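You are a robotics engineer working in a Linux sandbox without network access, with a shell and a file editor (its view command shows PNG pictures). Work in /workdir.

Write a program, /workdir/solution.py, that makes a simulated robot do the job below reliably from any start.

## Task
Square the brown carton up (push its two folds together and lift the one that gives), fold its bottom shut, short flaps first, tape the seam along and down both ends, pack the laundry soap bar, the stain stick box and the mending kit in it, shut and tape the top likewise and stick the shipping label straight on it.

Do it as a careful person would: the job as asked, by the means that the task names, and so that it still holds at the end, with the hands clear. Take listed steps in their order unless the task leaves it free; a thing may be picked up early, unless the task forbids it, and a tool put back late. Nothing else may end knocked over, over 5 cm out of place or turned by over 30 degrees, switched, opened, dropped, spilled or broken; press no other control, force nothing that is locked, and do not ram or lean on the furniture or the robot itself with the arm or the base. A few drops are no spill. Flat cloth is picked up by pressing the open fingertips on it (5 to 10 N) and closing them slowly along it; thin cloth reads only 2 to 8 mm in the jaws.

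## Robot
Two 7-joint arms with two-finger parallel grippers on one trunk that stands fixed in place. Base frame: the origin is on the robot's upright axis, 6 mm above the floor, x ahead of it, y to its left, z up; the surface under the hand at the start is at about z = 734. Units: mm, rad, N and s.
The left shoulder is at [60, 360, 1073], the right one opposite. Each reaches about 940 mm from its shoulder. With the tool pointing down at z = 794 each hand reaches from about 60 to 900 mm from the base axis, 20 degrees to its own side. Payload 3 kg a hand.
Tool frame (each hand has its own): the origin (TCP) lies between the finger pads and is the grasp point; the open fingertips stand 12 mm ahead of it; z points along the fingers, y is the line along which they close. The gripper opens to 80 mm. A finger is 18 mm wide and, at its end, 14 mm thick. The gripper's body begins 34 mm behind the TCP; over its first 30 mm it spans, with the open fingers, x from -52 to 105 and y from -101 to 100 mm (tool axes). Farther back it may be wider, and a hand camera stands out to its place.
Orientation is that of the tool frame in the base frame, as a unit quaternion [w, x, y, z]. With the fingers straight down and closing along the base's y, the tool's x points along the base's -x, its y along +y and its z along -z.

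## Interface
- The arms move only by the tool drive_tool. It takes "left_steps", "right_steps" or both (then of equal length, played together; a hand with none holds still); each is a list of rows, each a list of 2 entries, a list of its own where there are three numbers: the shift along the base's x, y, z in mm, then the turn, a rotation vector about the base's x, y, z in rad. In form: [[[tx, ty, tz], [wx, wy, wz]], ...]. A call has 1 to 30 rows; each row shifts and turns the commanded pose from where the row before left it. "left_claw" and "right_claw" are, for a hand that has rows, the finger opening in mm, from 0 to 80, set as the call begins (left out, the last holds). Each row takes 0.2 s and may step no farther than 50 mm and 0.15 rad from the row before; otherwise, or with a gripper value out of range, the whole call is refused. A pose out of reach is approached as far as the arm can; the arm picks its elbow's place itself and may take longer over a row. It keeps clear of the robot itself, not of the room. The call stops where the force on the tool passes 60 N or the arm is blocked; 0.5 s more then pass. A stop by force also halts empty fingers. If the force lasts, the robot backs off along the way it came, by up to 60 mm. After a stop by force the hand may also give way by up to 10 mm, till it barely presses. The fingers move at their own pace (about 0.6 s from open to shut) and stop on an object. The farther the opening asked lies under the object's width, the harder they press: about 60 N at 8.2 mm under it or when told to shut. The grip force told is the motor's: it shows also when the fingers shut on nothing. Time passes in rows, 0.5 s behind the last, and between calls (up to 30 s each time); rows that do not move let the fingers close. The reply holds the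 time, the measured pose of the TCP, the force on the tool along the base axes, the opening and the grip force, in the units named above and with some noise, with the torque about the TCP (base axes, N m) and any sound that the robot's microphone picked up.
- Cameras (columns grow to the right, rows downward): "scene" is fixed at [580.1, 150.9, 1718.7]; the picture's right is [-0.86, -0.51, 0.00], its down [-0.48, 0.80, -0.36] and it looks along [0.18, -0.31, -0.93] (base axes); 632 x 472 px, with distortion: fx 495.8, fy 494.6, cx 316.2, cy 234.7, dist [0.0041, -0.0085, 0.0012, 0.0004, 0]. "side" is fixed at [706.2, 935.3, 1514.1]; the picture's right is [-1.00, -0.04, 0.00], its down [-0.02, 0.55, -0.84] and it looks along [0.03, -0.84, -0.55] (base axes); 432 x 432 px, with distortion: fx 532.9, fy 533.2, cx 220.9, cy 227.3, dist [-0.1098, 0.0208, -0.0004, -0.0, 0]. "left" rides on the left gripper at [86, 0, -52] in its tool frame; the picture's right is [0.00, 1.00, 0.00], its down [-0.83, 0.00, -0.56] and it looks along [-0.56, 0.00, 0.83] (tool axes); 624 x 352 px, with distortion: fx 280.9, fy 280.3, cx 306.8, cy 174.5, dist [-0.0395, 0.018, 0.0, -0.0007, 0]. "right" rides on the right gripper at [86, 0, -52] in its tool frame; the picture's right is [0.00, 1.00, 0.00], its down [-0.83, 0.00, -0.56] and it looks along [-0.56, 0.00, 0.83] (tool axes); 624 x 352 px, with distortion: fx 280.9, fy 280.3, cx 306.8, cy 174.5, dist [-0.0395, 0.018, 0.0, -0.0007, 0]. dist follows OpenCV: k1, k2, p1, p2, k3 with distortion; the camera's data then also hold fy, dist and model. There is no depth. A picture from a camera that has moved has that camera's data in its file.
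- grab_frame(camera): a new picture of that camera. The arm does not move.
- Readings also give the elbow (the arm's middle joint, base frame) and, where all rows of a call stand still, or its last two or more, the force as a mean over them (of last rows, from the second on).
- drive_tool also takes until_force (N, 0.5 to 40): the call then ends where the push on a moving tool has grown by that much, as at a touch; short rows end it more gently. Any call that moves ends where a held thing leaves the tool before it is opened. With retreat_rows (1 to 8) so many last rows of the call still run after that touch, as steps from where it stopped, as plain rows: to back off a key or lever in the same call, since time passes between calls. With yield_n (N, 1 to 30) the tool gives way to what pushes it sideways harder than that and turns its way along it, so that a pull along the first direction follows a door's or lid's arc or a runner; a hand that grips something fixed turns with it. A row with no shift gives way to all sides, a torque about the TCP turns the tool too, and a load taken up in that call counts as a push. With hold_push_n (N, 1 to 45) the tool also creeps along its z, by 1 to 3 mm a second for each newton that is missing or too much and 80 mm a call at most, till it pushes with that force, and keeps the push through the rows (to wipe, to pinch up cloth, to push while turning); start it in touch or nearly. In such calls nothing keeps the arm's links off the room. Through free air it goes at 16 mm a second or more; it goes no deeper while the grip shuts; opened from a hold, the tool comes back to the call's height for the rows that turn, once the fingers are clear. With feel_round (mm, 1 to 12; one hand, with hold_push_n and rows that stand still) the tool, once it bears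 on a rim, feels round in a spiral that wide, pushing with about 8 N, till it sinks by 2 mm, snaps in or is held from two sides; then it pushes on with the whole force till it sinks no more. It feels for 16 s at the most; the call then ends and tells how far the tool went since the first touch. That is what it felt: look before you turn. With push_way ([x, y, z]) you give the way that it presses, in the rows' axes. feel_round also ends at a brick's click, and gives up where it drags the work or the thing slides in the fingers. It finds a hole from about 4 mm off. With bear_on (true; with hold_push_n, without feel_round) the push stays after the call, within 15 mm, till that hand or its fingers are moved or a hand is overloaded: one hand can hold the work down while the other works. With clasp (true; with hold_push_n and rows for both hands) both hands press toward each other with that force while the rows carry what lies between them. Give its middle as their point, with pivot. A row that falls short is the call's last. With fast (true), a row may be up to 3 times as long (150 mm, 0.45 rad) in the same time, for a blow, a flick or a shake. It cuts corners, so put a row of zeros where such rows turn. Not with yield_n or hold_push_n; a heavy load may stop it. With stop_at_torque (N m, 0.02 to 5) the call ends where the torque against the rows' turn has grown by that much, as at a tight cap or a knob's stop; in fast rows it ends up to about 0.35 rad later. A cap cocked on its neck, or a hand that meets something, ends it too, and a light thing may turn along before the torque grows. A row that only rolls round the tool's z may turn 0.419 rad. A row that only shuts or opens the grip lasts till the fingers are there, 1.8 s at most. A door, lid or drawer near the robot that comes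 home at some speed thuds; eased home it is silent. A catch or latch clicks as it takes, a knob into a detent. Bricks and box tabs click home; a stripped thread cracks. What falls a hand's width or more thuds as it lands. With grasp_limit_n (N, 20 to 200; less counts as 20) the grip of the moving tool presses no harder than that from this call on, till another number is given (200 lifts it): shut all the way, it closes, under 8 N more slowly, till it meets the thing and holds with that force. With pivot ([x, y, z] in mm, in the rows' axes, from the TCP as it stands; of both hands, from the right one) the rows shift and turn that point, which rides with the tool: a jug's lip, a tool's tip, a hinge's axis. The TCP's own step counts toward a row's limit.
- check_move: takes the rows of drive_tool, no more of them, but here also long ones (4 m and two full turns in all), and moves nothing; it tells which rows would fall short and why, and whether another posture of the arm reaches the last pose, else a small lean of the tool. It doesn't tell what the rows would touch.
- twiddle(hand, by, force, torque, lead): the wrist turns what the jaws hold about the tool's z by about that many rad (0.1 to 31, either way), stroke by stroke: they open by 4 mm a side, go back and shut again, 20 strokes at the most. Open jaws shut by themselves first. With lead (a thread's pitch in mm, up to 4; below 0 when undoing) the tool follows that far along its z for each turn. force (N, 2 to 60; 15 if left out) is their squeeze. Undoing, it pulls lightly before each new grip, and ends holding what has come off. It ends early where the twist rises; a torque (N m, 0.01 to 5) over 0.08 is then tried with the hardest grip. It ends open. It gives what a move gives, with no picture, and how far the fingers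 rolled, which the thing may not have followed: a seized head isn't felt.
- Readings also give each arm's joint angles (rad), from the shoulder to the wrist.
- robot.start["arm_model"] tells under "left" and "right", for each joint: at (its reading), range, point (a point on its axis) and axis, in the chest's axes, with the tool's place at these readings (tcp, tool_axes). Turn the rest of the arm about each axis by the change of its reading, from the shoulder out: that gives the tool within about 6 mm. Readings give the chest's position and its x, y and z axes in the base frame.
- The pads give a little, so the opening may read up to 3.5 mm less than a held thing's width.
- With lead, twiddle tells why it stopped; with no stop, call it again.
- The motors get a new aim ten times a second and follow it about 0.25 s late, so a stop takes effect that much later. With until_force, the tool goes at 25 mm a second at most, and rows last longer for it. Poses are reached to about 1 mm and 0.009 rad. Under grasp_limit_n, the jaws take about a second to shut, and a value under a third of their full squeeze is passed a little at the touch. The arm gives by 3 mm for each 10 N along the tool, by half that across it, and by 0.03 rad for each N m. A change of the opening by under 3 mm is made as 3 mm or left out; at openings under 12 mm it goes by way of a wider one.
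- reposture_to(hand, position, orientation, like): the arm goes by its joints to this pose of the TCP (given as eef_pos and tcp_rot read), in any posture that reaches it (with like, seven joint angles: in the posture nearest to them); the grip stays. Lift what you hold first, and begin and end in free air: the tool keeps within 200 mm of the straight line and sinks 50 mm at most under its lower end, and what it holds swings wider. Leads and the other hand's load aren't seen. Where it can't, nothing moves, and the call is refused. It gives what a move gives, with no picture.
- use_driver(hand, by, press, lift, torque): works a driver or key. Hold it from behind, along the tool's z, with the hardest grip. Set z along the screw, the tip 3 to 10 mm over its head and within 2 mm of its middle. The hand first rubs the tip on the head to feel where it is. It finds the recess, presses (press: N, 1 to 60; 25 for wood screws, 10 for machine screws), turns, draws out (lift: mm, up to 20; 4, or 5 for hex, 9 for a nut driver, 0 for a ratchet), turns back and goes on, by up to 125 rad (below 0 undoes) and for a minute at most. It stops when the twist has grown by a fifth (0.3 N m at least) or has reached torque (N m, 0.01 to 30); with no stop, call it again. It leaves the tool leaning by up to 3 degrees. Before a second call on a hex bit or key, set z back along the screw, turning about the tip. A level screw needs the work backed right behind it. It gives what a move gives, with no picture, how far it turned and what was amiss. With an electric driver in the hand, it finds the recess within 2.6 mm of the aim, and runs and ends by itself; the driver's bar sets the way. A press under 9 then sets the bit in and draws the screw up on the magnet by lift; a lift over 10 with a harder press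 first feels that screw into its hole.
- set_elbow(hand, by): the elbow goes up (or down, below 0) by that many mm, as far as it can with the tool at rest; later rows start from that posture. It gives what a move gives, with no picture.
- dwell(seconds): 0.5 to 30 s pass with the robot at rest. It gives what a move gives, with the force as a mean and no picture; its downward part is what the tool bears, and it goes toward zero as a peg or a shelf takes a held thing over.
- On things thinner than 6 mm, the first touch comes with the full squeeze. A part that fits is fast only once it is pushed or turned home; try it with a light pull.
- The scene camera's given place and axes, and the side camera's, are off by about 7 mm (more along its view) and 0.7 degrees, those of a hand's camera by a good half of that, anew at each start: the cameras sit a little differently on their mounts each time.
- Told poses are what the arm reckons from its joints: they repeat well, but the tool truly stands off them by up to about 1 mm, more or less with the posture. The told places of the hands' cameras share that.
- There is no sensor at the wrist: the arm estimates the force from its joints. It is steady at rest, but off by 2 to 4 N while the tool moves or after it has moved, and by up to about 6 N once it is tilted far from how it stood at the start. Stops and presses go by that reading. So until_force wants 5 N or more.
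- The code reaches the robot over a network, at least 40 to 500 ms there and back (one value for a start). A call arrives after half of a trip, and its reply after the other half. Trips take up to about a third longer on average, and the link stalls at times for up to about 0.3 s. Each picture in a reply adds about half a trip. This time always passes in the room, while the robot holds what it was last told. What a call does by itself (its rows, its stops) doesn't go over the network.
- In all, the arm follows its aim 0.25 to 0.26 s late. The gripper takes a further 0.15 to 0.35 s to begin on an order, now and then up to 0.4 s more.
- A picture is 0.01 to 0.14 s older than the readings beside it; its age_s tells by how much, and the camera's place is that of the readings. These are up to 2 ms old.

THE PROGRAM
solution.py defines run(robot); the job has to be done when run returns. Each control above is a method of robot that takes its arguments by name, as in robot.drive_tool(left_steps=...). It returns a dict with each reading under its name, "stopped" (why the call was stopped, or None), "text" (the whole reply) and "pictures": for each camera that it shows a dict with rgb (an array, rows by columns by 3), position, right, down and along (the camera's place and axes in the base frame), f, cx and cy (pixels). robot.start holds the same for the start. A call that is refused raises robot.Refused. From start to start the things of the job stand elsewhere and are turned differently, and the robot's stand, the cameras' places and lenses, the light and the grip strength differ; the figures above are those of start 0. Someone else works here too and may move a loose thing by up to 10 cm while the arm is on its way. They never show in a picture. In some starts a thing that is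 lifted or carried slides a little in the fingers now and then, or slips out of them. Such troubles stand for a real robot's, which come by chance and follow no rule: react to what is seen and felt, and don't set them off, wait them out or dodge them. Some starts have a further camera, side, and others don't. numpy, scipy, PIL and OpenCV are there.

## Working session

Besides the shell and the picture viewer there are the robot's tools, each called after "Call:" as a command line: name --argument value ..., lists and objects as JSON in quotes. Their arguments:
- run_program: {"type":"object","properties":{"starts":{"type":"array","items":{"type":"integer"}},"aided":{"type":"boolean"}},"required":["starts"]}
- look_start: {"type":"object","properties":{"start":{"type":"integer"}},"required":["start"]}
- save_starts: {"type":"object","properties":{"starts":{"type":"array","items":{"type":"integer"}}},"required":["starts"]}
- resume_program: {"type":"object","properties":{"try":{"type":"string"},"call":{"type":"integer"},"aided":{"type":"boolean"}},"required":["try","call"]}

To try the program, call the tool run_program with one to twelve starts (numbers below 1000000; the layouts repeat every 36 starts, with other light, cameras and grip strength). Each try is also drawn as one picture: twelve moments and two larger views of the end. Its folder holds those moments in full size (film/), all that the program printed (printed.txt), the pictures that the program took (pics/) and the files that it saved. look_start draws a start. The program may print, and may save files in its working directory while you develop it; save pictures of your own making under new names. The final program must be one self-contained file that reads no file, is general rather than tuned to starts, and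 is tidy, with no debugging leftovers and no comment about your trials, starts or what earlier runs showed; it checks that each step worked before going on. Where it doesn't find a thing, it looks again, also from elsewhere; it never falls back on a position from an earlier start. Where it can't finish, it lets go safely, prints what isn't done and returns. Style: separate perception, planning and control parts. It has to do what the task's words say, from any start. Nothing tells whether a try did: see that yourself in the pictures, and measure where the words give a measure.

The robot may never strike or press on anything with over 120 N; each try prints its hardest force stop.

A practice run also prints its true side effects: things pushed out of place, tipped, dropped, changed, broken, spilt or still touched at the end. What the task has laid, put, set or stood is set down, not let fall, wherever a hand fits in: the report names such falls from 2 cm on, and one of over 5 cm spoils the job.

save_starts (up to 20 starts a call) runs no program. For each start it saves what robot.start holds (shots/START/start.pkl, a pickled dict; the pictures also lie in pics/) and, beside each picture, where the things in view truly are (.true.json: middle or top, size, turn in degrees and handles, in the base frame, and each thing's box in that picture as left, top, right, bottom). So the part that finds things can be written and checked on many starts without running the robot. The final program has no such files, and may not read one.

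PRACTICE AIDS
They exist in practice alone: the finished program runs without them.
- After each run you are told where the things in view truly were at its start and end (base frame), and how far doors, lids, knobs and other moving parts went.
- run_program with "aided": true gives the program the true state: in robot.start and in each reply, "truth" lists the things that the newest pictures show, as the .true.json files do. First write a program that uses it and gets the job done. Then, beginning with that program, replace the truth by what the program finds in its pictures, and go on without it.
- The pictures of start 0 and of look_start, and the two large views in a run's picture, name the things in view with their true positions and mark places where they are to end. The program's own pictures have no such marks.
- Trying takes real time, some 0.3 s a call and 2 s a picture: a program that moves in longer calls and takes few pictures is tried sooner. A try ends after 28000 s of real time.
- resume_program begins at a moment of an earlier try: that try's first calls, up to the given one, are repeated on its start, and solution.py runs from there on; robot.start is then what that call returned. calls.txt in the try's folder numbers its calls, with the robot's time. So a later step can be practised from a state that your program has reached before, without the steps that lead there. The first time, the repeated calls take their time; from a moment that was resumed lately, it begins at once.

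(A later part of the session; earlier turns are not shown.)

```bash
cd /workdir && cat src/25_plan.py
```

```text
# ----------------------------------------------------------------------------
# Planning II: reach, clearance, and the choice of places and grips
# ----------------------------------------------------------------------------

NO_LOAD = np.zeros((0, 4))

# Poses that a hand (or, with no hand, a thing) goes through; load holds balls (x, y, z, radius) that go along.
Stroke = namedtuple("Stroke", "hand poses gap load", defaults=(80, NO_LOAD))
Plan = namedtuple("Plan", "option strokes")

HAND_BALLS = np.array(
    [(0, y, -59, 22) for y in range(-80, 81, 20)] + [(0, y, -80, 30) for y in range(-72, 73, 36)]
    + [(x, y, -47, 10) for x in (-10, 10) for y in (-91, 91)]
    + [(-40, y, z, 13) for y in (-6, 6) for z in (-58, -72)]
    + [(95, 0, -69, 19), (60, 0, -82, 12), (-50, -50, -130, 18)] + [(0, 0, z, 44) for z in (-140, -175, -210, -240)], float)
GUN_BALLS = vec((39, 9, 29, 58), (100, -35, 29, 32), (135, -42, 29, 32), (-135, -18, 29, 22))
LABEL_BALLS = vec((-20, 0, 45, 25), (20, 0, 45, 25), (-20, 0, 90, 30), (20, 0, 90, 30))


def finger_balls(gap):
    return np.array([(0, side * (gap / 2 + out), z, radius) for side in (1, -1)
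                     for out, z, radius in ((7, 4, 9), (8, -9, 9.5), (12, -25, 13))])


def carried(balls, pose):
    return np.c_[pose(balls[:, :3]), balls[:, 3]]


def edge_balls(size, bottom):
    """Points along the edges of a box whose middle lies over the origin."""
    corners = block(*[(-side / 2, side / 2) for side in size[:2]], (bottom, bottom + size[2]))
    points = np.vstack([np.linspace(a, b, int(np.linalg.norm(b - a) / 25) + 2)
                        for a, b in itertools.combinations(corners, 2) if np.count_nonzero(a - b) == 1])
    return np.c_[points, np.full(len(points), 3.)]


class Box(namedtuple("Box", "pose low high rounding", defaults=(0,))):
    def distance(self, points):
        def outside(beyond):
            return np.linalg.norm(np.maximum(beyond, 0), axis=-1) + np.minimum(beyond.max(-1), 0)

        local = self.pose.local(points)
        beyond = np.maximum(self.low - local, local - self.high)
        return outside(np.stack([outside(beyond[..., :2]) - self.rounding, beyond[..., 2]], -1))


class Scene:
    """What is known of the table and the things on it."""

    def __init__(self):
        self.table = 740.
        self.top = None
        self.poses = {}
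        self.shapes = {name: [(size * (-.5, -.5, 0), size * (.5, .5, 1))] for name, size in GOODS.items()}
        self.shapes[CARTON] = [((-HALF_TUBE, RIGHT_FOLD, 0), (HALF_TUBE, LEFT_FOLD, 14))]
        self.shapes[GUN] = [((-153, -30, 0), (0, -6, 47)), (GUN_HUB * (1, 1, 0), GUN_HUB, 54), ((50, -63, 0), (154, -18, 58))]
        self.shapes[LABEL] = [((-33, -60, 0), (85, 60, FEEDER_HEIGHT)), ((-57, -38, 70), (0, 38, 77))]

    def set_carton(self, pose, size):
        self.poses[CARTON] = pose
        self.shapes[CARTON] = [(np.multiply(size, (-.5, -.5, 0)), np.multiply(size, (.5, .5, 1)))]

    def obstacles(self, *without):
        boxes = [Box(pose, *shape) for name, pose in self.poses.items() if name not in without + (BOARD,)
                 for shape in self.shapes[name]]
        if BOARD in self.poses:
            boxes.append(Box(self.poses[BOARD] @ Pose(0 * X, turn(Y * rad(23))), (0, -240, -50), (150, 240, 310)))
        return boxes

    def overhang(self, pose, size):
        """How far a corner of that footprint reaches over the table's edge; below 0 where none does."""
        corners = pose(block((-size[0] / 2, size[0] / 2), (-size[1] / 2, size[1] / 2), [0]))
        return -min(cv2.pointPolygonTest(self.top, (x, y), True) for x, y, _ in corners)


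class Arm:
    """The kinematics of one arm, for many postures at once."""

    EASY = vec(.2, -.1, .1, 2.2, 0, 1, 0)

    def __init__(self, start, hand):
        model, chest = start["arm_model"][hand], Pose(start["chest position"], np.array(start["chest axes"]).T)
        self.zero = np.array(model["at"])
        self.low, self.high = np.array(model["range"]).T
        self.points, self.axes = chest(model["point"]), np.array([chest.R @ unit(axis) for axis in model["axis"]])
        self.tool = chest @ Pose(model["tcp"], np.array(model["tool_axes"]).T)
        self.crosses = np.array([np.cross(np.eye(3), axis) for axis in self.axes])

    def forward(self, joints):
        """The tool's places and rotations, and a point on each joint's axis with that axis."""
        rotation, shift = np.tile(np.eye(3), (len(joints), 1, 1)), np.zeros((len(joints), 3))
        points, ways = np.empty((2, len(joints), 7, 3))
        for k, cross in enumerate(self.crosses):
            points[:, k], ways[:, k] = rotation @ self.points[k] + shift, rotation @ self.axes[k]
            angle = (joints[:, k] - self.zero[k])[:, None, None]
            rotation = rotation @ (np.eye(3) + np.sin(angle) * cross + (1 - np.cos(angle)) * (cross @ cross))
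            shift = points[:, k] - rotation @ self.points[k]
        return rotation @ self.tool.p + shift, rotation @ self.tool.R, points, ways

    def solve(self, places, rotations, joints, rounds):
        """Postures for the poses, found from the given ones, and their slack; the last joint is left free."""
        middle, half = (self.low + self.high) / 2, (self.high - self.low) / 2
        for left in range(rounds, -1, -1):
            tool, rotation, points, ways = self.forward(joints)
            miss = np.c_[(places - tool) / 300, rotvec(rotations @ rotation.transpose(0, 2, 1))]
            if not left:
                break
            rates = np.concatenate([np.cross(ways, tool[:, None] - points) / 300, ways], 2)
            jacobian = rates.transpose(0, 2, 1)
            ease = .4 * ((joints - middle) / half) ** 7 * (1, 1, 1, 1, 1, 1, 0) + .03 * (joints - self.EASY) * (1, 1, 1, 0, 0, 0, 0)
            ease = -ease[..., None] * (left > 4)
            step = (ease + rates @ np.linalg.solve(jacobian @ rates + 2e-3 * np.eye(6), miss[..., None] - jacobian @ ease))[..., 0]
            joints = joints + step / np.maximum(1, np.abs(step).max(1, keepdims=True) / .35)
            joints[:, :6] = np.clip(joints[:, :6], self.low[:6], self.high[:6])
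        slack = np.minimum(joints - self.low - (0, 0, 0, .25, 0, 0, 0), self.high - joints)[:, :6].min(1)
        return joints, np.where(300 * np.linalg.norm(miss, axis=1) < 3, slack, -1)

    def roll_to(self, rotations, joints):
        """The postures with their last joint turned as near to the rotations as it can bring them."""
        _, rotation, _, ways = self.forward(joints)
        rest = Rotation.from_matrix(rotations @ rotation.transpose(0, 2, 1)).as_quat()
        return joints + np.outer(wrap(2 * np.arctan2(np.sum(rest[:, :3] * ways[:, 6], 1), rest[:, 3])), np.eye(7)[6])

    def follow(self, places, rotations):
        """Postures along each of several ways, and the least slack to a joint's limit on each."""
        postures, slack = self._follow_from(self.EASY, places, rotations)
        for twist in (1.5, -1.5):
            tight = np.flatnonzero(slack < .15)
            if len(tight):
                others, gained = self._follow_from(self.EASY + twist * np.eye(7)[4], places[tight], rotations[tight])
                better = gained > slack[tight] + .1
                postures[tight[better]], slack[tight[better]] = others[better], gained[better]
        return postures, slack

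    def _follow_from(self, seed, places, rotations):
        joints, postures, slacks = np.tile(seed, (len(places), 1)), [], []
        for k in range(places.shape[1]):
            joints, slack = self.solve(places[:, k], rotations[:, k], self.roll_to(rotations[:, k], joints), 14 if k else 30)
            postures.append(joints)
            slacks.append(slack)
        postures = np.stack(postures, 1)
        roll = postures[:, :, 6]
        off_middle = (roll.min(1) + roll.max(1) - self.low[6] - self.high[6]) / 2
        roll += (wrap(off_middle) - off_middle)[:, None]
        return postures, np.min(slacks + [roll.min(1) - self.low[6], self.high[6] - roll.max(1)], 0)

    def wrist_balls(self, joints):
        """The middles of balls, 56 mm in radius, that fill the wrist and the forearm."""
        _, _, points, ways = self.forward(joints.reshape(-1, 7))
        wrist = [points[:, 4] + off * ways[:, 5] for off in (30, -15, -55, -90)]
        forearm = [points[:, 4] + part * (points[:, 3] - points[:, 4]) for part in (.25, .5, .75, 1)]
        return np.stack(wrist + forearm, 1).reshape(*joints.shape[:-1], -1, 3)


def stacked(ways):
    return np.array([[pose.p for pose in way] for way in ways]), np.array([[pose.R for pose in way] for way in ways])


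def shortfall(value, wanted):
    """A cost that grows as a value falls short of what is wanted, without bound below 0."""
    return np.where(value > 0, 3 * np.maximum(1 - value / wanted, 0) ** 2, np.inf)


class Planner:
    """Chooses, among the ways of doing a step, one within reach and clear of the other things."""

    TUBE = vec(2 * HALF_TUBE, 2 * HALF_LONG, 2 * HALF_WIDE)
    STANDING = vec(2 * HALF_LONG, 2 * HALF_WIDE, OPEN_HEIGHT)

    def __init__(self, start, scene):
        self.arms = {hand: Arm(start, hand) for hand in HANDS}
        self.scene = scene

    def _room(self, centres, radii, obstacles, floor=True):
        gaps = [box.distance(centres) for box in obstacles] + [centres[..., 2] - self.scene.table + (20 if floor else 1e3)]
        return (np.min(gaps, 0) - radii).min(-1)

    def _hand_room(self, stroke, places, rotations, obstacles, floor=True):
        """The clearance of a hand and its load at each of the poses."""
        def centres(balls):
            return places[..., None, :] + balls[:, :3] @ np.swapaxes(rotations, -1, -2)

        if stroke.hand is None:
            return self._room(centres(stroke.load), stroke.load[:, 3], obstacles, floor=False)
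        light = np.r_[finger_balls(stroke.gap), stroke.load]
        return np.minimum(self._room(centres(light), light[:, 3], obstacles, floor=False),
                          self._room(centres(HAND_BALLS), HAND_BALLS[:, 3], obstacles, floor))

    def _arm_cost(self, strokes, obstacles):
        costs = np.zeros(len(strokes))
        for hand, arm in self.arms.items():
            own = [k for k, stroke in enumerate(strokes) if stroke.hand == hand]
            if own:
                postures, slack = arm.follow(*stacked([strokes[k].poses for k in own]))
                room = self._room(arm.wrist_balls(postures), 62, obstacles).min(1)
                costs[own] = shortfall(slack - .03, .4) + shortfall(room, 25)
        return costs

    def choose(self, options, strokes_of, obstacles, cost_of=lambda option: 0, room=20, least=0):
        """The option that costs least, counting tight clearance and tight reach, as a plan; or None."""
        options = list(options)
        costs = np.array([cost_of(option) for option in options], float)
        plans = {k: strokes_of(options[k]) for k in np.flatnonzero(np.isfinite(costs))}

        def charge(batch, cost_of_strokes):
            for number in range(len(plans[batch[0]])):
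                batch = [k for k in batch if np.isfinite(costs[k])]
                if batch:
                    costs[batch] += cost_of_strokes([plans[k][number] for k in batch])

        def hand_cost(strokes):
            ways = stacked([stroke.poses for stroke in strokes])
            return shortfall(self._hand_room(strokes[0], *ways, obstacles).min(1) - least, room)

        if plans:
            charge(list(plans), hand_cost)
        order, done, best = np.argsort(costs), 0, np.inf
        while done < len(order) and costs[order[done]] < best - .3:
            charge(order[done:done + 150], lambda strokes: self._arm_cost(strokes, obstacles))
            done += 150
            best = costs[order[:done]].min()
        if not np.isfinite(best):
            return None
        winner = order[np.argmin(costs[order[:done]])]
        return Plan(options[winner], plans[winner])

    def _body_room(self, stroke, postures, obstacles):
        """The clearance of the hand, its load and the arm in each of the postures."""
        arm = self.arms[stroke.hand]
        places, rotations, _, _ = arm.forward(postures)
        return np.min([self._hand_room(stroke, places, rotations, obstacles), places[:, 2] - self.scene.table - FINGERTIP,
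                       self._room(arm.wrist_balls(postures), 56, obstacles)], 0)

    def route(self, stroke, start, joints, obstacles):
        """A way up, across and down to the stroke's first pose, and the posture wanted before going down.

        The way across is lifted to clear the things, and bent toward the shoulder to stay within reach.
        """
        arm, goal = self.arms[stroke.hand], stroke.poses[0]
        wanted = arm.follow(*stacked([stroke.poses]))[0][0, 0]
        parts = np.r_[0, 0, np.linspace(0, 1, 13), 1, 1]
        seeds = joints + np.outer(parts, wanted - joints)
        rotations = arm.forward(seeds)[1]
        rotations[:3], rotations[-3:] = start.R, goal.R
        lifts, bends = np.array(list(itertools.product(range(0, 401, 25), (0, 60, 140))), float).T
        line = start.p + np.outer(parts, goal.p - start.p)
        inward = np.outer(np.sqrt(4 * parts * (1 - parts)), unit((arm.points[1] - line.mean(0)) * (1, 1, 0)))
        places = line + bends[:, None, None] * inward
        places[:, 2:-2, 2] = np.maximum(places[:, 2:-2, 2], min(start.p[2], goal.p[2]) + lifts[:, None])
        places[:, [1, -2]] = (places[:, [0, -1]] + places[:, [2, -3]]) / 2
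        postures, slack = arm.solve(places.reshape(-1, 3), np.tile(rotations, (len(lifts), 1, 1)), np.tile(seeds, (len(lifts), 1)), 20)
        room = self._body_room(stroke, postures, obstacles).reshape(len(lifts), -1)
        postures, slack = postures.reshape(len(lifts), -1, 7), slack.reshape(len(lifts), -1)
        sweep = np.linalg.norm((goal.p - start.p)[:2]) + 100 * np.linalg.norm(rotvec(goal.R @ start.R.T))
        needed = np.minimum(30, np.minimum(room[0, 0] + .3 * sweep * parts, room[0, -1] + .3 * sweep * (1 - parts)))
        cost = (lifts + bends) / 400 + np.maximum(needed - room, 0).max(1) / 15 + np.maximum(-room, 0).max(1)
        best = np.argmin(cost + 3 * (slack < 0).sum(1) + .3 * (slack < .1).sum(1))
        return [Pose(p, R) for p, R in zip(places[best, 2:-2], rotations[2:-2])], postures[best, -3]

    def can_swing(self, stroke, joints, wanted, obstacles):
        """Whether the arm can go by its joints from one posture to the other without touching anything."""
        room = self._body_room(stroke, np.linspace(joints, wanted, 15), obstacles)
        return room.min() > min(25, room[0] - 3, room[-1] - 3)

    def viewpoint(self, hand, target, azimuths, pitch, distance, obstacles):
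        """A stroke to where the hand's camera sees the target, or None; earlier azimuths are preferred."""
        plan = self.choose(itertools.product(range(len(azimuths)), (0, 12, -12, 24), (1, 1.2, 1.45)),
                           lambda o: [Stroke(hand, [viewing(target, azimuths[o[0]], pitch + o[1], distance * o[2])])],
< truncated lines 271-309 >
...carton @ Pose(shift)
            shifting = 1 + np.linalg.norm(shift) / 150 + shortfall(80 - self.scene.overhang(pose @ middle, sheet), 50)
            return abs(x) / 40 + slide / 150 + (shifting if shift.any() else 0)

        return self.choose(itertools.product(shifts, (0, -12, 12), (100, 130, 160)), strokes_of,
                           self.scene.obstacles(CARTON, *without), cost_of, room=10, least=5)

    def making_room(self):
        """The fewest loose things that have to be moved aside for squaring, and the plan for squaring then."""
        shifts = [vec(x, y, 0) for x in range(-120, 41, 20) for y in range(-60, 21, 10)]
        for count in range(5):
            for without in itertools.combinations((GUN, *GOODS), count):
                plan = self.squaring(shifts, without)
                if plan:
                    return without, plan
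        raise Failure("there is no room to square the carton")

    def room_left_by(self, name, pose, strokes):
        """The clearance that a thing at that pose leaves to the strokes."""
        boxes = [Box(pose, *shape) for shape in self.scene.shapes[name]]
        return min(self._hand_room(stroke, *stacked([stroke.poses]), boxes, floor=False).min() for stroke in strokes)

    def _places(self, yaws, reach=(120, 150), pitch=30):
        """Poses on the table round the carton's present place."""
        x, y, _ = self.scene.poses[CARTON].p
        return [flat(x + dx, y + dy, self.scene.table, rad(yaw)) for dx in np.arange(-reach[0], reach[0] + 1, pitch)
                for dy in np.arange(-reach[1], reach[1] + 1, pitch) for yaw in yaws]

    def _place_cost(self, pose, size):
        return (shortfall(22 - self.scene.overhang(pose, size), 35)
                + np.linalg.norm(pose.p - self.scene.poses[CARTON].p) / 600)

    def _footprint(self, *poses):
        return Stroke(None, poses, load=edge_balls(self.STANDING * (1, 1, 0), 20))

    def _distance(self, hand, point):
        return np.linalg.norm((point - self.arms[hand].points[1])[:2])

    def short_flap_facing(self, hand, pose):
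        """A hand that has far to reach turns its camera away, so as to lean toward the robot."""
        return -1 if self._distance(hand, pose(X * SIDE[hand] * 130)) > 690 else 1

    def _short_flap_strokes(self, pose, height):
        return [Stroke(hand, [pose @ on_short_flap(hand, self.short_flap_facing(hand, pose), height, angle)
                              for angle in (-20, 90, 165)]) for hand in HANDS]

    def _tumble_strokes(self, start, goal, size, way, contact, roll):
        middles = tumbling(start, goal, size, way, 0)[::2]
        grip = Pose(contact, turn(Y * rad(roll)))
        return [Stroke(None, middles[1:], load=edge_balls(size, -size[2] / 2))] + [
            Stroke(hand, [middle @ grip @ clasping(hand, size[1] / 2 + off)
                          for middle, off in zip(middles[:1] + middles + middles[-1:], (20, 0, 0, 0, 0, 20))], 30)
            for hand in HANDS]

    TUBE_GRIPS = [(1, vec(-22, 0, 50), -45), (1, vec(-25, 0, 55), -75)]

    def standing_up(self):
        """How the tube is clasped by its end walls and where it is stood, bottom up."""
        tube = self.scene.poses[CARTON]

        def strokes_of(option):
            return (self._tumble_strokes(tube, option[0], self.TUBE, *option[1:])
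                    + self._short_flap_strokes(option[0] @ flat(0, 0, 0, np.pi / 2), OPEN_HEIGHT))

        goals = self._places((-10, 0, 15, 30), (80, 80), 40) + [tube]
        return self.choose([(goal, *grip) for goal in goals for grip in self.TUBE_GRIPS], strokes_of, self.scene.obstacles(CARTON),
                           lambda o: self._place_cost(o[0], self.TUBE[::-1]) + abs(o[0].yaw))

    FLIP_CONTACTS = (vec(-35, 0, 55), vec(-40, 0, 40))

    def flipping(self, half, way=None):
        """One of the two quarter turns, clasped by the long walls, that turn the carton over."""
        start, size = self.scene.poses[CARTON], self.STANDING[::-1] if half else self.STANDING
        goals = self._places((-10, 0, 10), (60, 30)) + [start]
        options = [(goal, sense, self.FLIP_CONTACTS[half] * (sense, 1, 1), roll - 45 * sense)
                   for goal in goals for sense in ([way] if way else (1, -1)) for roll in (-45, -20, 0)]
        return self.choose(options, lambda o: self._tumble_strokes(start, o[0], size, *o[1:]),
                           self.scene.obstacles(CARTON), lambda o: self._place_cost(o[0], size[::-1]))

    def tape_stroke(self, carton, height, hold):
        way = TAPE_APPROACH + TAPE_UP[-1:] + TAPE_ALONG + TAPE_DOWN[-1:] + TAPE_LEAVE
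        poses = [(carton + Z * height) @ gun_at(*station) @ hold for station in way]
        return Stroke("right", poses, 22, carried(GUN_BALLS, hold.inverse()))

    def gun_grip(self):
        """How the gun is held; the plan's option is the hand's pose in the gun's frame."""
        gun = self.scene.poses[GUN]
        holds = {holding_gun(back, lean): lean / 25 for back, lean in ((0, 0), (0, 7), (0, 13), (22, 22), (26, 32))}
        return self.choose(holds, lambda hold: [Stroke("right", [gun @ hold + Z * up for up in (90, 0, 150)], 56)],
                           self.scene.obstacles(GUN), holds.get)

    def gun_aside(self, strokes):
        """Where the gun can lie, within reach, without hindering the strokes."""
        gun, hold = self.scene.poses[GUN], self.gun_grip_apart()[0]
        places = [flat(*gun.p + (x, y, 0), yaw) for x in range(-100, 41, 20) for y in range(-260, -19, 20) for yaw in (0, gun.yaw)]

        def cost_of(place):
            return (np.linalg.norm(place.p - gun.p) / 200 + shortfall(self.room_left_by(GUN, place, strokes) - 10, 25)
                    + shortfall(-self.scene.overhang(place, (180, 120)), 20))

        return self.choose(places, lambda place: [Stroke("right", [place @ hold], 56, carried(GUN_BALLS, hold.inverse()))],
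                           self.scene.obstacles(GUN), cost_of)

    def taping_place(self, height):
        """Where the carton stands, seam toward the robot, to have its long flaps shut and taped."""
        hold, grip = self.gun_grip_apart()

        def strokes_of(pose):
            strokes = [self._footprint(pose), self.tape_stroke(pose, height, hold),
                       Stroke("left", [pose @ straddling(height), pose @ steadying("left", height)])]
            strokes += [Stroke(hand, [pose @ on_long_flap(hand, height, angle) for angle in (-20, 95)], 60) for hand in HANDS]
            if height == OPEN_HEIGHT:
                return strokes + self._tumble_strokes(pose, flat(*pose.p, 0), self.STANDING, 1, self.FLIP_CONTACTS[0], -65)[1:]
            return strokes + [Stroke("left", [(pose + Z * height) @ step for step in laying(0)[::6]], 0)]

        def cost_of(pose):
            return self._place_cost(pose, self.STANDING) + shortfall(self._room_beside(pose, height + 50, grip), 20)

        return self.choose(self._places((-10, 0, 10, 20, 30, 40)), strokes_of, self.scene.obstacles(CARTON), cost_of)

    def gun_grip_apart(self):
        carton = self.scene.poses.pop(CARTON)
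        plan = self.gun_grip()
        self.scene.poses[CARTON] = carton
        if plan is None:
            raise Failure("the tape gun is out of reach")
        return plan.option, plan.strokes[0]

    def _room_beside(self, carton, height, stroke):
        box = Box(carton, (-HALF_LONG, -HALF_WIDE, 0), (HALF_LONG, HALF_WIDE, height))
        return self._hand_room(stroke, *stacked([stroke.poses]), [box]).min()

    def packing_place(self):
        """Where the open carton stands to be packed and have its short flaps folded, and which hand packs."""
        goods = [self.scene.poses[name].p + 20 * Z for name in GOODS if name in self.scene.poses]

        def strokes_of(option):
            pose, hand = option
            return ([self._footprint(pose)] + self._short_flap_strokes(pose, SHUT_HEIGHT)
                    + [Stroke(hand, [pose @ step for count in (0, 1) for step in stowing(STICK, count, hand)[::5]], 50)])

        def cost_of(option):
            pose, hand = option
            box = Box(pose, -self.STANDING * (.5, .5, 0), self.STANDING * (.5, .5, 1))
            return (self._place_cost(pose, self.STANDING) + abs(pose.yaw - np.pi / 2) / 2
                    + shortfall(770 - self._distance(hand, pose.p), 10) + shortfall(960 - self._distance("left", pose.p), 10)
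                    + sum(shortfall(box.distance(good), 170) + max(self._distance(hand, good) - 790, 0) / 150
                          + max(110 - box.distance(good + 150 * unit(self.arms[hand].points[1] - good)), 0) / 100 for good in goods))

        return self.choose(itertools.product(self._places((75, 90, 105, 120)), HANDS), strokes_of, self.scene.obstacles(CARTON), cost_of)

    def turning(self, goal, height):
        """How the carton, pinched by a long flap, is slid and turned to the goal."""
        start, obstacles = self.scene.poses[CARTON], self.scene.obstacles(CARTON)
        nearer = wrap(goal.yaw - start.yaw, np.pi)

        def way_of(via, angle):
            turned = [flat(*via.p, start.yaw + part * angle) for part in np.linspace(0, 1, 9)]
            return [start] + turned + [Pose(goal.p, turned[-1].R)]

        def strokes_of(option):
            way, hand, side, facing = option
            return [Stroke(hand, [pose @ pinching_flap(side, facing, height) for pose in way], 50)]

        def cost_of(way):
            detour = np.linalg.norm(way[1].p - start.p) + np.linalg.norm(way[1].p - goal.p)
            return detour / 400 + shortfall(60 - max(self.scene.overhang(pose, self.STANDING) for pose in way[1::2]), 60)

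        for angle in (nearer, nearer - np.copysign(np.pi, nearer)):
            ways = [way_of(via, angle) for via in self._places([0], (100, 140), 20)]
            plan = self.choose(ways, lambda way: [self._footprint(*way[1:-1])], obstacles, cost_of)
            for hand in ("right", "left") if plan else ():
                pinch = self.choose(itertools.product([plan.option], [hand], (1, -1), (1, -1)), strokes_of, obstacles)
                if pinch:
                    return pinch
        return None

    # How a good is gripped: from which end, at what lean of the hand, and with how much play in the jaws.
    GRIPS = {name: [(end, lean, play) for lean in leans for end in (0, np.pi) for play in (20, 12)]
             for name, leans in ((SOAP, (20, 12, 4)), (STICK, (20,)), (KIT, (20, 12, 6)))}

    def _grip_stroke(self, hand, name, pose, end, lean, play):
        pose = pose @ flat(0, 0, 0, end)
        way = [eyeing_good(name)] + [holding_good(name, lean) + Z * up for up in (40, 0)]
        return Stroke(hand, [pose @ step for step in way], GOODS[name][1] + play)

    def good_grip(self, hand, name):
        return self.choose(self.GRIPS[name], lambda o: [self._grip_stroke(hand, name, self.scene.poses[name], *o)],
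                           self.scene.obstacles(name), lambda o: -o[1] / 15 - o[2] / 20, room=10, least=4)

    def dragging_free(self, packer, name):
        """How a good that the packing hand cannot take is drawn to where it can."""
        return self._dragging(name, self.GRIPS[name][::2], lambda pose, grip: [self._grip_stroke(packer, name, pose, *grip)],
                              lambda pose, grip: -grip[1] / 30)

    def dragging_aside(self, name, strokes):
        """How a good is drawn out of the way of the strokes."""
        return self._dragging(name, [None], lambda pose, _: [],
                              lambda pose, _: shortfall(self.room_left_by(name, pose, strokes) - 12, 10))

    def _dragging(self, name, variants, strokes_there, cost_there):
        """The good is drawn straight if that will do, else turned on its way; at last it may nudge the other goods along."""
        pose, size = self.scene.poses[name], GOODS[name]
        outline = edge_balls(size * (1, 1, 0), 10)

        def strokes_of(option):
            goal, variant = option
            return [Stroke(None, [pose.toward(goal, part) for part in np.linspace(.2, 1, 5)], load=outline)] + strokes_there(goal, variant)

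        def cost_of(option):
            goal, variant = option
            return np.linalg.norm(goal.p - pose.p) / 80 + cost_there(goal, variant) + shortfall(-self.scene.overhang(goal, size), 15)

        def press_of(option):
            hand, yaw, lean, off = option
            spot = pose(off, 0, size[2])
            press = pose.inverse() @ pressing(spot, yaw, sin(lean) * unit((spot - self.arms[hand].points[1]) * (1, 1, 0)))
            return [Stroke(hand, [pose.toward(plan.option[0], part) @ press for part in (0, .5, 1)], 14)]

        places = [pose.p + length * vec(cos(way), sin(way), 0) for length in range(30, 271, 30) for way in range(0, 360, 15)]
        presses = list(itertools.product(HANDS, range(-180, 180, 20), (0, 13), (0, -24, 24)))
        for without, turns in itertools.product(([name], GOODS), ([0], [-.7, .7])):
            goals = [flat(*place, pose.yaw + angle) for place in places for angle in turns]
            obstacles = self.scene.obstacles(*without)
            plan = self.choose(itertools.product(goals, variants), strokes_of, obstacles, cost_of, room=18)
            press = plan and self.choose(presses, press_of, obstacles, lambda o: abs(o[1]) / 300 + o[2] / 10 + abs(o[3]) / 30)
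            if press:
                return Plan(plan.option[0], press.strokes)
        return None

    def label_spot(self):
        return self.scene.poses[CARTON] @ Pose((0, 44, SHUT_HEIGHT))

    def labelling(self):
        """How far the left hand is swung aside as it peels and lays the label."""
        def strokes_of(swing):
            return [Stroke("left", [self.scene.poses[LABEL] @ pose for pose in peeling(swing)]
                           + [self.label_spot() @ pose for pose in laying(swing)], 24)]

        return self.choose(range(-45, 46, 15), strokes_of, self.scene.obstacles(CARTON, LABEL), lambda swing: abs(swing) / 60)

    def steadying_beside(self, obstacles):
        """Where the right hand holds the shut carton down while the left one is over it."""
        top = self.scene.poses[CARTON] + Z * SHUT_HEIGHT
        return self.choose(itertools.product(range(20, 101, 40), (30, 45, 60)),
                           lambda o: [Stroke("right", [top @ (steadying("right", up, o[1]) + o[0] * X) for up in (40, 0)])],
                           obstacles, room=60)

    def smoothing(self, label):
        """Which hand presses the laid label down, piece by piece."""
        def strokes_of(option):
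            hand, lean = option
            slant = sin(lean) * unit(-label.local(self.arms[hand].points[1]) * (1, 1, 0))
            return [Stroke(hand, [label @ pressing(X * x, 0, slant) for x in (38, 0, -25, -45)], 24)]

        return self.choose(itertools.product(HANDS, (0, 15)), strokes_of, self.scene.obstacles(CARTON), lambda o: o[1] / 15)
```

```bash
cd /workdir && sed -n 268,312p src/25_plan.py; cat src/20_poses.py
```

```text
        """A stroke to where the hand's camera sees the target, or None; earlier azimuths are preferred."""
        plan = self.choose(itertools.product(range(len(azimuths)), (0, 12, -12, 24), (1, 1.2, 1.45)),
                           lambda o: [Stroke(hand, [viewing(target, azimuths[o[0]], pitch + o[1], distance * o[2])])],
                           obstacles, lambda o: o[0] / 4 + abs(o[1]) / 30 + 2 * o[2], room=50)
        return plan and plan.strokes[0]

    def table_touch(self, is_bare):
        """Where a hand can feel the table's height."""
        spots = [pose for pose in self._places([0], (200, 400), 40)
                 if self.scene.overhang(pose, (70, 70)) < 0 and is_bare(pose(block((-25, 0, 25), (-25, 0, 25), [0])))]
        return self.choose(itertools.product(HANDS, spots), lambda o: [Stroke(o[0], [pressing(o[1].p, 0)], 14)],
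                           self.scene.obstacles(), lambda o: self._distance(o[0], o[1].p) / 500, least=12)

    def dragging_carton(self, shift):
        """The press on the flat carton by which it is drawn along the table."""
        carton = self.scene.poses[CARTON]
        plan = self.choose(itertools.product(HANDS, range(-120, 61, 30)),
                           lambda o: [Stroke(o[0], [carton @ pressing(vec(0, -60, 14) + part * shift, o[1]) for part in (0, 1)], 50)],
                           self.scene.obstacles(CARTON), lambda o: abs(o[1]) / 200)
        return plan and Plan(carton @ Pose(shift), plan.strokes)

    def _squaring_strokes(self, carton, x, slide):
        stages = [raising(x, 2, slide, 16)] + [raising(x, angle, slide) for angle in (15, 33, 45, 60, 80)]
        tube = carton @ Pose(-Y * slide)
        return [Stroke("left", [carton @ stage["left"] for stage in stages] + [tube @ backing(x, 100)], 36),
                Stroke("right", [carton @ stage["right"] for stage in stages] + [tube @ racking(x, 135)])]

    def squaring(self, shifts, without=()):
        """How far the flat carton is shifted first, where the hands push its folds, and how far it slides as it opens."""
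        carton = self.scene.poses[CARTON]
        sheet, middle = vec(2 * HALF_TUBE, LEFT_FOLD - RIGHT_FOLD, 0), Pose(Y * (LEFT_FOLD + RIGHT_FOLD) / 2)

        def strokes_of(option):
            shift, x, slide = option
            tube = carton @ Pose(shift - Y * slide)
            return ([Stroke(None, [carton @ Pose(part * shift) @ middle for part in (.5, 1)], load=edge_balls(sheet - (10, 10, 0), 10))]
                    + self._squaring_strokes(carton @ Pose(shift), x, slide)
                    + self._tumble_strokes(tube, tube, self.TUBE, *self.TUBE_GRIPS[0]))

        def cost_of(option):
            shift, x, slide = option
            pose = carton @ Pose(shift)
            shifting = 1 + np.linalg.norm(shift) / 150 + shortfall(80 - self.scene.overhang(pose @ middle, sheet), 50)
            return abs(x) / 40 + slide / 150 + (shifting if shift.any() else 0)



# ----------------------------------------------------------------------------
# Planning I: the hands' poses for each step, in the frame of the thing handled
# ----------------------------------------------------------------------------

def sin(degrees):
    return np.sin(rad(degrees))


def cos(degrees):
    return np.cos(rad(degrees))


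def tip(point, z, x):
    """The tool's pose with the middle between its fingertips at that point."""
    return Pose(point - FINGERTIP * unit(z), axes(z, x))


def at_left_fold(x, y, z, lean):
    """The edges of both fingertips at a point of the left fold."""
    outward = vec(0, cos(lean), -sin(lean))
    return tip(vec(x, y, z) + 9 * outward, vec(0, -sin(lean), -cos(lean)), outward)


def at_right_fold(x, y, z, lean):
    """The open hand over the carton, the pad edge of its outer finger at a point of the right fold."""
    return tip(vec(x, y + 40 * cos(lean), z + 40 * sin(lean)), vec(0, sin(lean), -cos(lean)), -X)


def raising(x, angle, slide, off=0.):
    """Both hands on the folds with the end walls at that angle; the carton slides right as it opens."""
    squeeze = np.interp(angle, (2, 15, 30), (10, 6, 2))
    lean = np.clip(angle - 50, 8, 30)
    height = np.interp(angle, (6, 15), (1, 2.5)) + 17 * sin(lean)
    inward, up = squeeze * unit((240 + 170 * cos(angle), 170 * sin(angle)))
    shift = -Y * slide * np.interp(angle, (15, 50), (0, 1))
    left = at_left_fold(x, LEFT_FOLD - squeeze + 3 * sin(angle) ** 4 - max(height - 8, 0) * cos(angle), height, lean)
    right = at_right_fold(x, -120 - 170 * cos(angle) - 4 * sin(angle) + inward,
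                          2 + 170 * sin(angle) - .7 * up + 4 * sin(angle) ** 4, 15)
    return {"left": left + shift + off * Y, "right": right + shift + off * -Y}


def racking(x, angle, off=0., clear=None):
    """The right hand hooked over the tube's upper right corner, its inner finger pressing on top or clear of it."""
    press = np.interp(angle, (70, 85, 100, 112, 135), (6, 17, 17, 10, 6)) if clear is None else -clear
    return at_right_fold(x, -123 - 170 * cos(angle) - off, 8 + 170 * sin(angle) - press, 3)


def backing(x, angle, off=0.):
    """The left hand as a stop for the tube's foot, giving way to the wall that comes over it."""
    return raising(x, min(angle, 80), 0, off)["left"] + Y * np.interp(angle, (83, 100), (0, 26))


def clasping(hand, half):
    """Flat fingertips on the face at that distance along y, the camera toward z."""
    return tip(Y * SIDE[hand] * half, -Y * SIDE[hand], Z)


def tumbling(start, goal, size, way, lift):
    """The poses of a box's middle during a quarter turn about its y axis, just above the table."""
    return [start.toward(goal, part) @ Pose(Z * (lift + (size[2] * cos(90 * part) + size[0] * sin(90 * part)) / 2),
                                            turn(Y * way * part * np.pi / 2)) for part in np.linspace(0, 1, 7)]


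def on_short_flap(hand, facing, height, angle):
    """The open hand beyond the carton's end, its inner finger on the short flap."""
    radius = np.interp(angle, (-25, 0, 90), (64, 58, 42))
    x = 122 - radius * sin(angle) + 9 * cos(angle) + 47
    z = height - 6 + radius * cos(angle) + 4 * sin(angle)
    return tip(vec(SIDE[hand] * x, -12 * facing, z), vec(0, facing * sin(12), -cos(12)), Y * facing)


def on_long_flap(hand, height, angle, radius=55, lean=25):
    side = SIDE[hand]
    outward, normal = vec(0, side * cos(lean), -sin(lean)), vec(0, side * cos(angle), sin(angle))
    point = vec(0, side * (85 - radius * sin(angle)), height - 3 + radius * cos(angle))
    return tip(point + normal * (4 + 8 * abs(normal @ outward)), vec(0, -side * sin(lean), -cos(lean)), outward)


def pinching_flap(side, facing, height):
    return tip(vec(0, side * 87, height + 57), -Z, X * facing)


def straddling(z):
    """The open hand with a finger on each long flap, near the seam's near end."""
    return tip(vec(-85, 0, z), vec(sin(12), 0, -cos(12)), -X)


def steadying(hand, z, lean=14):
    """The open hand on the long flap of its own side, leaning out of the seam's way."""
    side = SIDE[hand]
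    return tip(vec(-20, side * 73, z - 2 + 9 * sin(lean)), vec(0, -side * sin(lean), -cos(lean)), side * Y)


def holding_gun(back, lean):
    return Pose(GUN_GRASP - back * X, axes(vec(sin(lean), 0, -cos(lean)), -X))


def gun_at(x, z, tilt, y=0.):
    """The gun with its roller at that point, its handle tilted from upright toward the near end."""
    rotation = turn(-Y * rad(tilt)) @ np.c_[-Z, X, -Y]
    return Pose(vec(x, y, z) - rotation @ GUN_ROLLER, rotation)


# The roller's way: x, height over the shut top, the gun's tilt and, where it is off the seam, y.
TAPE_APPROACH = [(100, 60, 0, -200), (150, 40, 0, -100), (150, 30, 0), (147, -45, 0)]
TAPE_PRESS = [(x, -45, 0) for x in range(136, 113, -2)]
TAPE_UP = [(125, -45, 0), (125, -5, 0), (127, 3, 10), (124, 7, 20), (115, 7, 25), (86, 7, 25)]
TAPE_ALONG = [(-20, 7, 40), (-120, 7, 40)]
TAPE_ROUND = [(-135, 7, 41), (-141, 1, 42), (-140, -6, 43)]
TAPE_DOWN = [(-129, -7, 45), (-128, -19, 51), (-128, -30, 55), (-128, -47, 56)]
TAPE_CUT = [(-130, -47, tilt) for tilt in (41, 37, 33, 29)]
TAPE_LEAVE = [(-160, -35, 38), (-160, 41, 20), (-160, 50, 20, -200)]


def pinching_label(x, z, slope, swing):
    """The fingers on the faces of the label's sloping end, the hand swung aside in that end's plane."""
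    return tip(vec(x, 0, z), vec(cos(slope), 0, -sin(slope)) * cos(swing) + Y * sin(swing), Y)


def peeling(swing):
    way = [(-85, 14), (-37, 8.5), (-37, 18), (-42, 48), (-57, 98)]
    return [pinching_label(x - 6 * abs(sin(swing)), FEEDER_HEIGHT + z, 30, swing) for x, z in way]


def label_root(swing):
    """Where the label's pinched end joins its body, in the tool's frame."""
    return pinching_label(-17, 0, 0, swing).inverse()


def laying(swing):
    """The label's far edge touches down first; the hand then swings about that edge."""
    way = [(48, 35, 25), (48, 35, -3), (35, 40, 0), (25, 47, 0), (15, 55, 0), (7, 60, 0), (1, 62, 0)]
    return [pinching_label(LABEL_LONG / 2 - 80 * cos(rise) - 17 * cos(slope), 80 * sin(rise) + 17 * sin(slope) + up,
                           slope, swing) for rise, slope, up in way]


STOW_LEAN = 20


def holding_good(name, lean):
    """The hand on a good that reaches out under the camera, as near its middle as the carton's wall allows."""
    length, _, height = GOODS[name]
    tilt = STOW_LEAN - lean
    overhang, depth = (22, 0) if name == SOAP else ((35 - (height - 5) * sin(tilt)) / cos(tilt), 5)
    return Pose((overhang - length / 2, 0, height - depth), axes(vec(-sin(lean), 0, -cos(lean)), X))


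def eyeing_good(name):
    """The hand over a good, turned as for the grip and tilted so that its camera looks down on it."""
    return tip(vec(-45, 0, GOODS[name][2] + 90), vec(sin(20), 0, -cos(20)), X)


def in_carton(x, roll, z, lean=STOW_LEAN):
    """The hand in the open carton; it leans toward its camera to fit between the long walls."""
    y = 38 if z > 200 else 34 + .7 * lean
    return Pose((x, y, z), turn(-Y * rad(roll)) @ axes(vec(0, sin(lean), -cos(lean)), -Y))


def stowing(name, count, hand):
    """The hand's way down to where it lets a good go after count others.

    The goods keep to the middle, out of the short flaps' way: the second is brought up to the first from the
    side, and the third lies on both.
    """
    first = {STICK: [(15, 12, 130), (21, 12, 88), (21, 12, 41)], SOAP: [(13, 10, 130), (18, 10, 88), (18, 10, 44)]}
    second = [(-9, 0, 150), (-29, -16, 76), (-20, -5, 61)]
    third = [(-8, 0, 130), (-4, 0, 88), (-4, 0, 68)]
    (entry, roll, _), *_ = inside = (first.get(name), second, third)[count]
    way = [(entry, roll, z) for z in (265, 205, 187)] + inside
    return [in_carton(SIDE[hand] * x, SIDE[hand] * roll, z) for x, roll, z in way]


def gathering(edge):
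    """The hand's way down to just above a good whose outer edge lies at that x, and the jaws' gap that reaches it."""
    x = np.sign(edge) * 18
    return [in_carton(x / 2, 0, z) for z in (265, 205, 187, 130)] + [in_carton(x, 0, 63, 12)], min(2 * abs(edge) - 72, 80)


def pressing(point, yaw, slant=0 * X):
    return tip(point, slant - Z, -vec(cos(yaw), sin(yaw), 0))


# Both hands' first looks: x, half the distance between the hands, their turn inward and their tilt.
SURVEY = [(400, 270, 0, 0), (520, 240, 45, 12), (640, 210, 85, 0)]
# Looks for a missing thing: the shift from where it is expected, azimuth, pitch and distance.
SEARCH = [((0, 0), 0, 70, 330), ((0, 0), -50, 60, 380), ((0, 0), 50, 60, 380), ((-150, 0), 0, 85, 420),
          ((0, 200), 0, 70, 420), ((0, -200), 0, 70, 420), ((150, 0), -20, 60, 420)]


def viewing(target, azimuth, pitch, distance):
    along = vec(cos(azimuth) * cos(pitch), sin(azimuth) * cos(pitch), -sin(pitch))
    return Pose(target - distance * along, axes(along, vec(-sin(azimuth), cos(azimuth), 0))) @ CAMERA.inverse()
```

```bash
cd /workdir && grep -n -E "^\[(14[2-9]|15[0-6])\]" runs/060_start3/log.txt | cut -c1-420
```

```text
183:[142] 440s roll<run_tape  |r 486,-90,1107 F2,0,3 g22.0/38.0 q-1.3,1.2,1.9,2.7,0.6,-0.3,0.8 heard: rip, rip, rip, rip
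184:[143] 441s roll<run_tape  |r 486,-90,1107 F1,0,3 g22.0/37.7 q-1.3,1.2,1.9,2.7,0.6,-0.3,0.8
185:[144] 445s roll<run_tape  |r 457,-84,1086 F0,0,-4 g22.0/38.1 q-1.2,1.2,1.9,2.8,0.6,-0.5,0.7
186:[145] 447s roll<run_tape  |r 460,-84,1080 F-4,3,-2 g22.0/38.1 q-1.2,1.3,1.9,2.8,0.6,-0.5,0.7 heard: rip
187:[146] 452s roll<run_tape  |r 433,-84,1027 F0,1,-4 g22.4/37.9 q-1.2,1.2,1.6,2.9,-0.0,-0.6,0.8 heard: rip
189:[147] 459s _cross<travel  |r 829,-556,1161 F0,1,-4 g22.0/38.0 q-0.6,1.1,1.1,0.4,-0.6,1.6,-0.6 right hand out of reach, approached as far as the arm can: row 28 (row 28: the arm is stretched; short by 17.0 mm and 0.07 rad) heard: snap
191:[148] 464s _cross<travel  |r 381,-600,1062 F-1,0,-4 g22.0/38.2 q-2.5,1.0,2.1,2.5,-0.8,1.4,0.0
192:[149] _reposture<_cross reposture_to REFUSED it found no way there; nothing moved
193:[150] 471s _cross<travel  |r 861,-595,811 F-0,2,-3 g22.0/37.4 q-0.7,1.5,1.1,0.7,-0.9,1.0,-0.9
194:[151] 473s travel<set_down  |r 860,-595,811 F-0,0,-4 g22.0/38.0 q-0.7,1.5,1.1,0.7,-0.9,1.1,-0.9
195:[152] 474s set_down<put_gun  |r 862,-596,777 F-1,-1,-0 g21.7/37.6 q-0.6,1.6,1.1,0.5,-0.8,1.1,-1.0
196:[153] 476s set_down<put_gun  |r 862,-595,777 F2,0,2 g22.0/38.1 q-0.6,1.6,1.0,0.5,-0.7,1.1,-1.0 stopped in row 4 (right hand): the force on the tool changed by as much as was asked; the commanded pose now lies on the row's line, as far along as t
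197:[154] 479s jaws<set_down  |r 862,-595,777 F1,2,-0 g55.9 q-0.6,1.6,1.0,0.5,-0.7,1.0,-1.0
198:[155] 480s set_down<put_gun  |r 861,-595,866 F1,1,1 g55.9 q-0.7,1.4,1.0,0.8,-0.7,1.1,-0.9
199:[156] 482s tape  |l 703,-51,993 F-2,-0,-1 g80.2 q0.1,0.8,0.6,1.2,-0.2,1.1,-1.1
```

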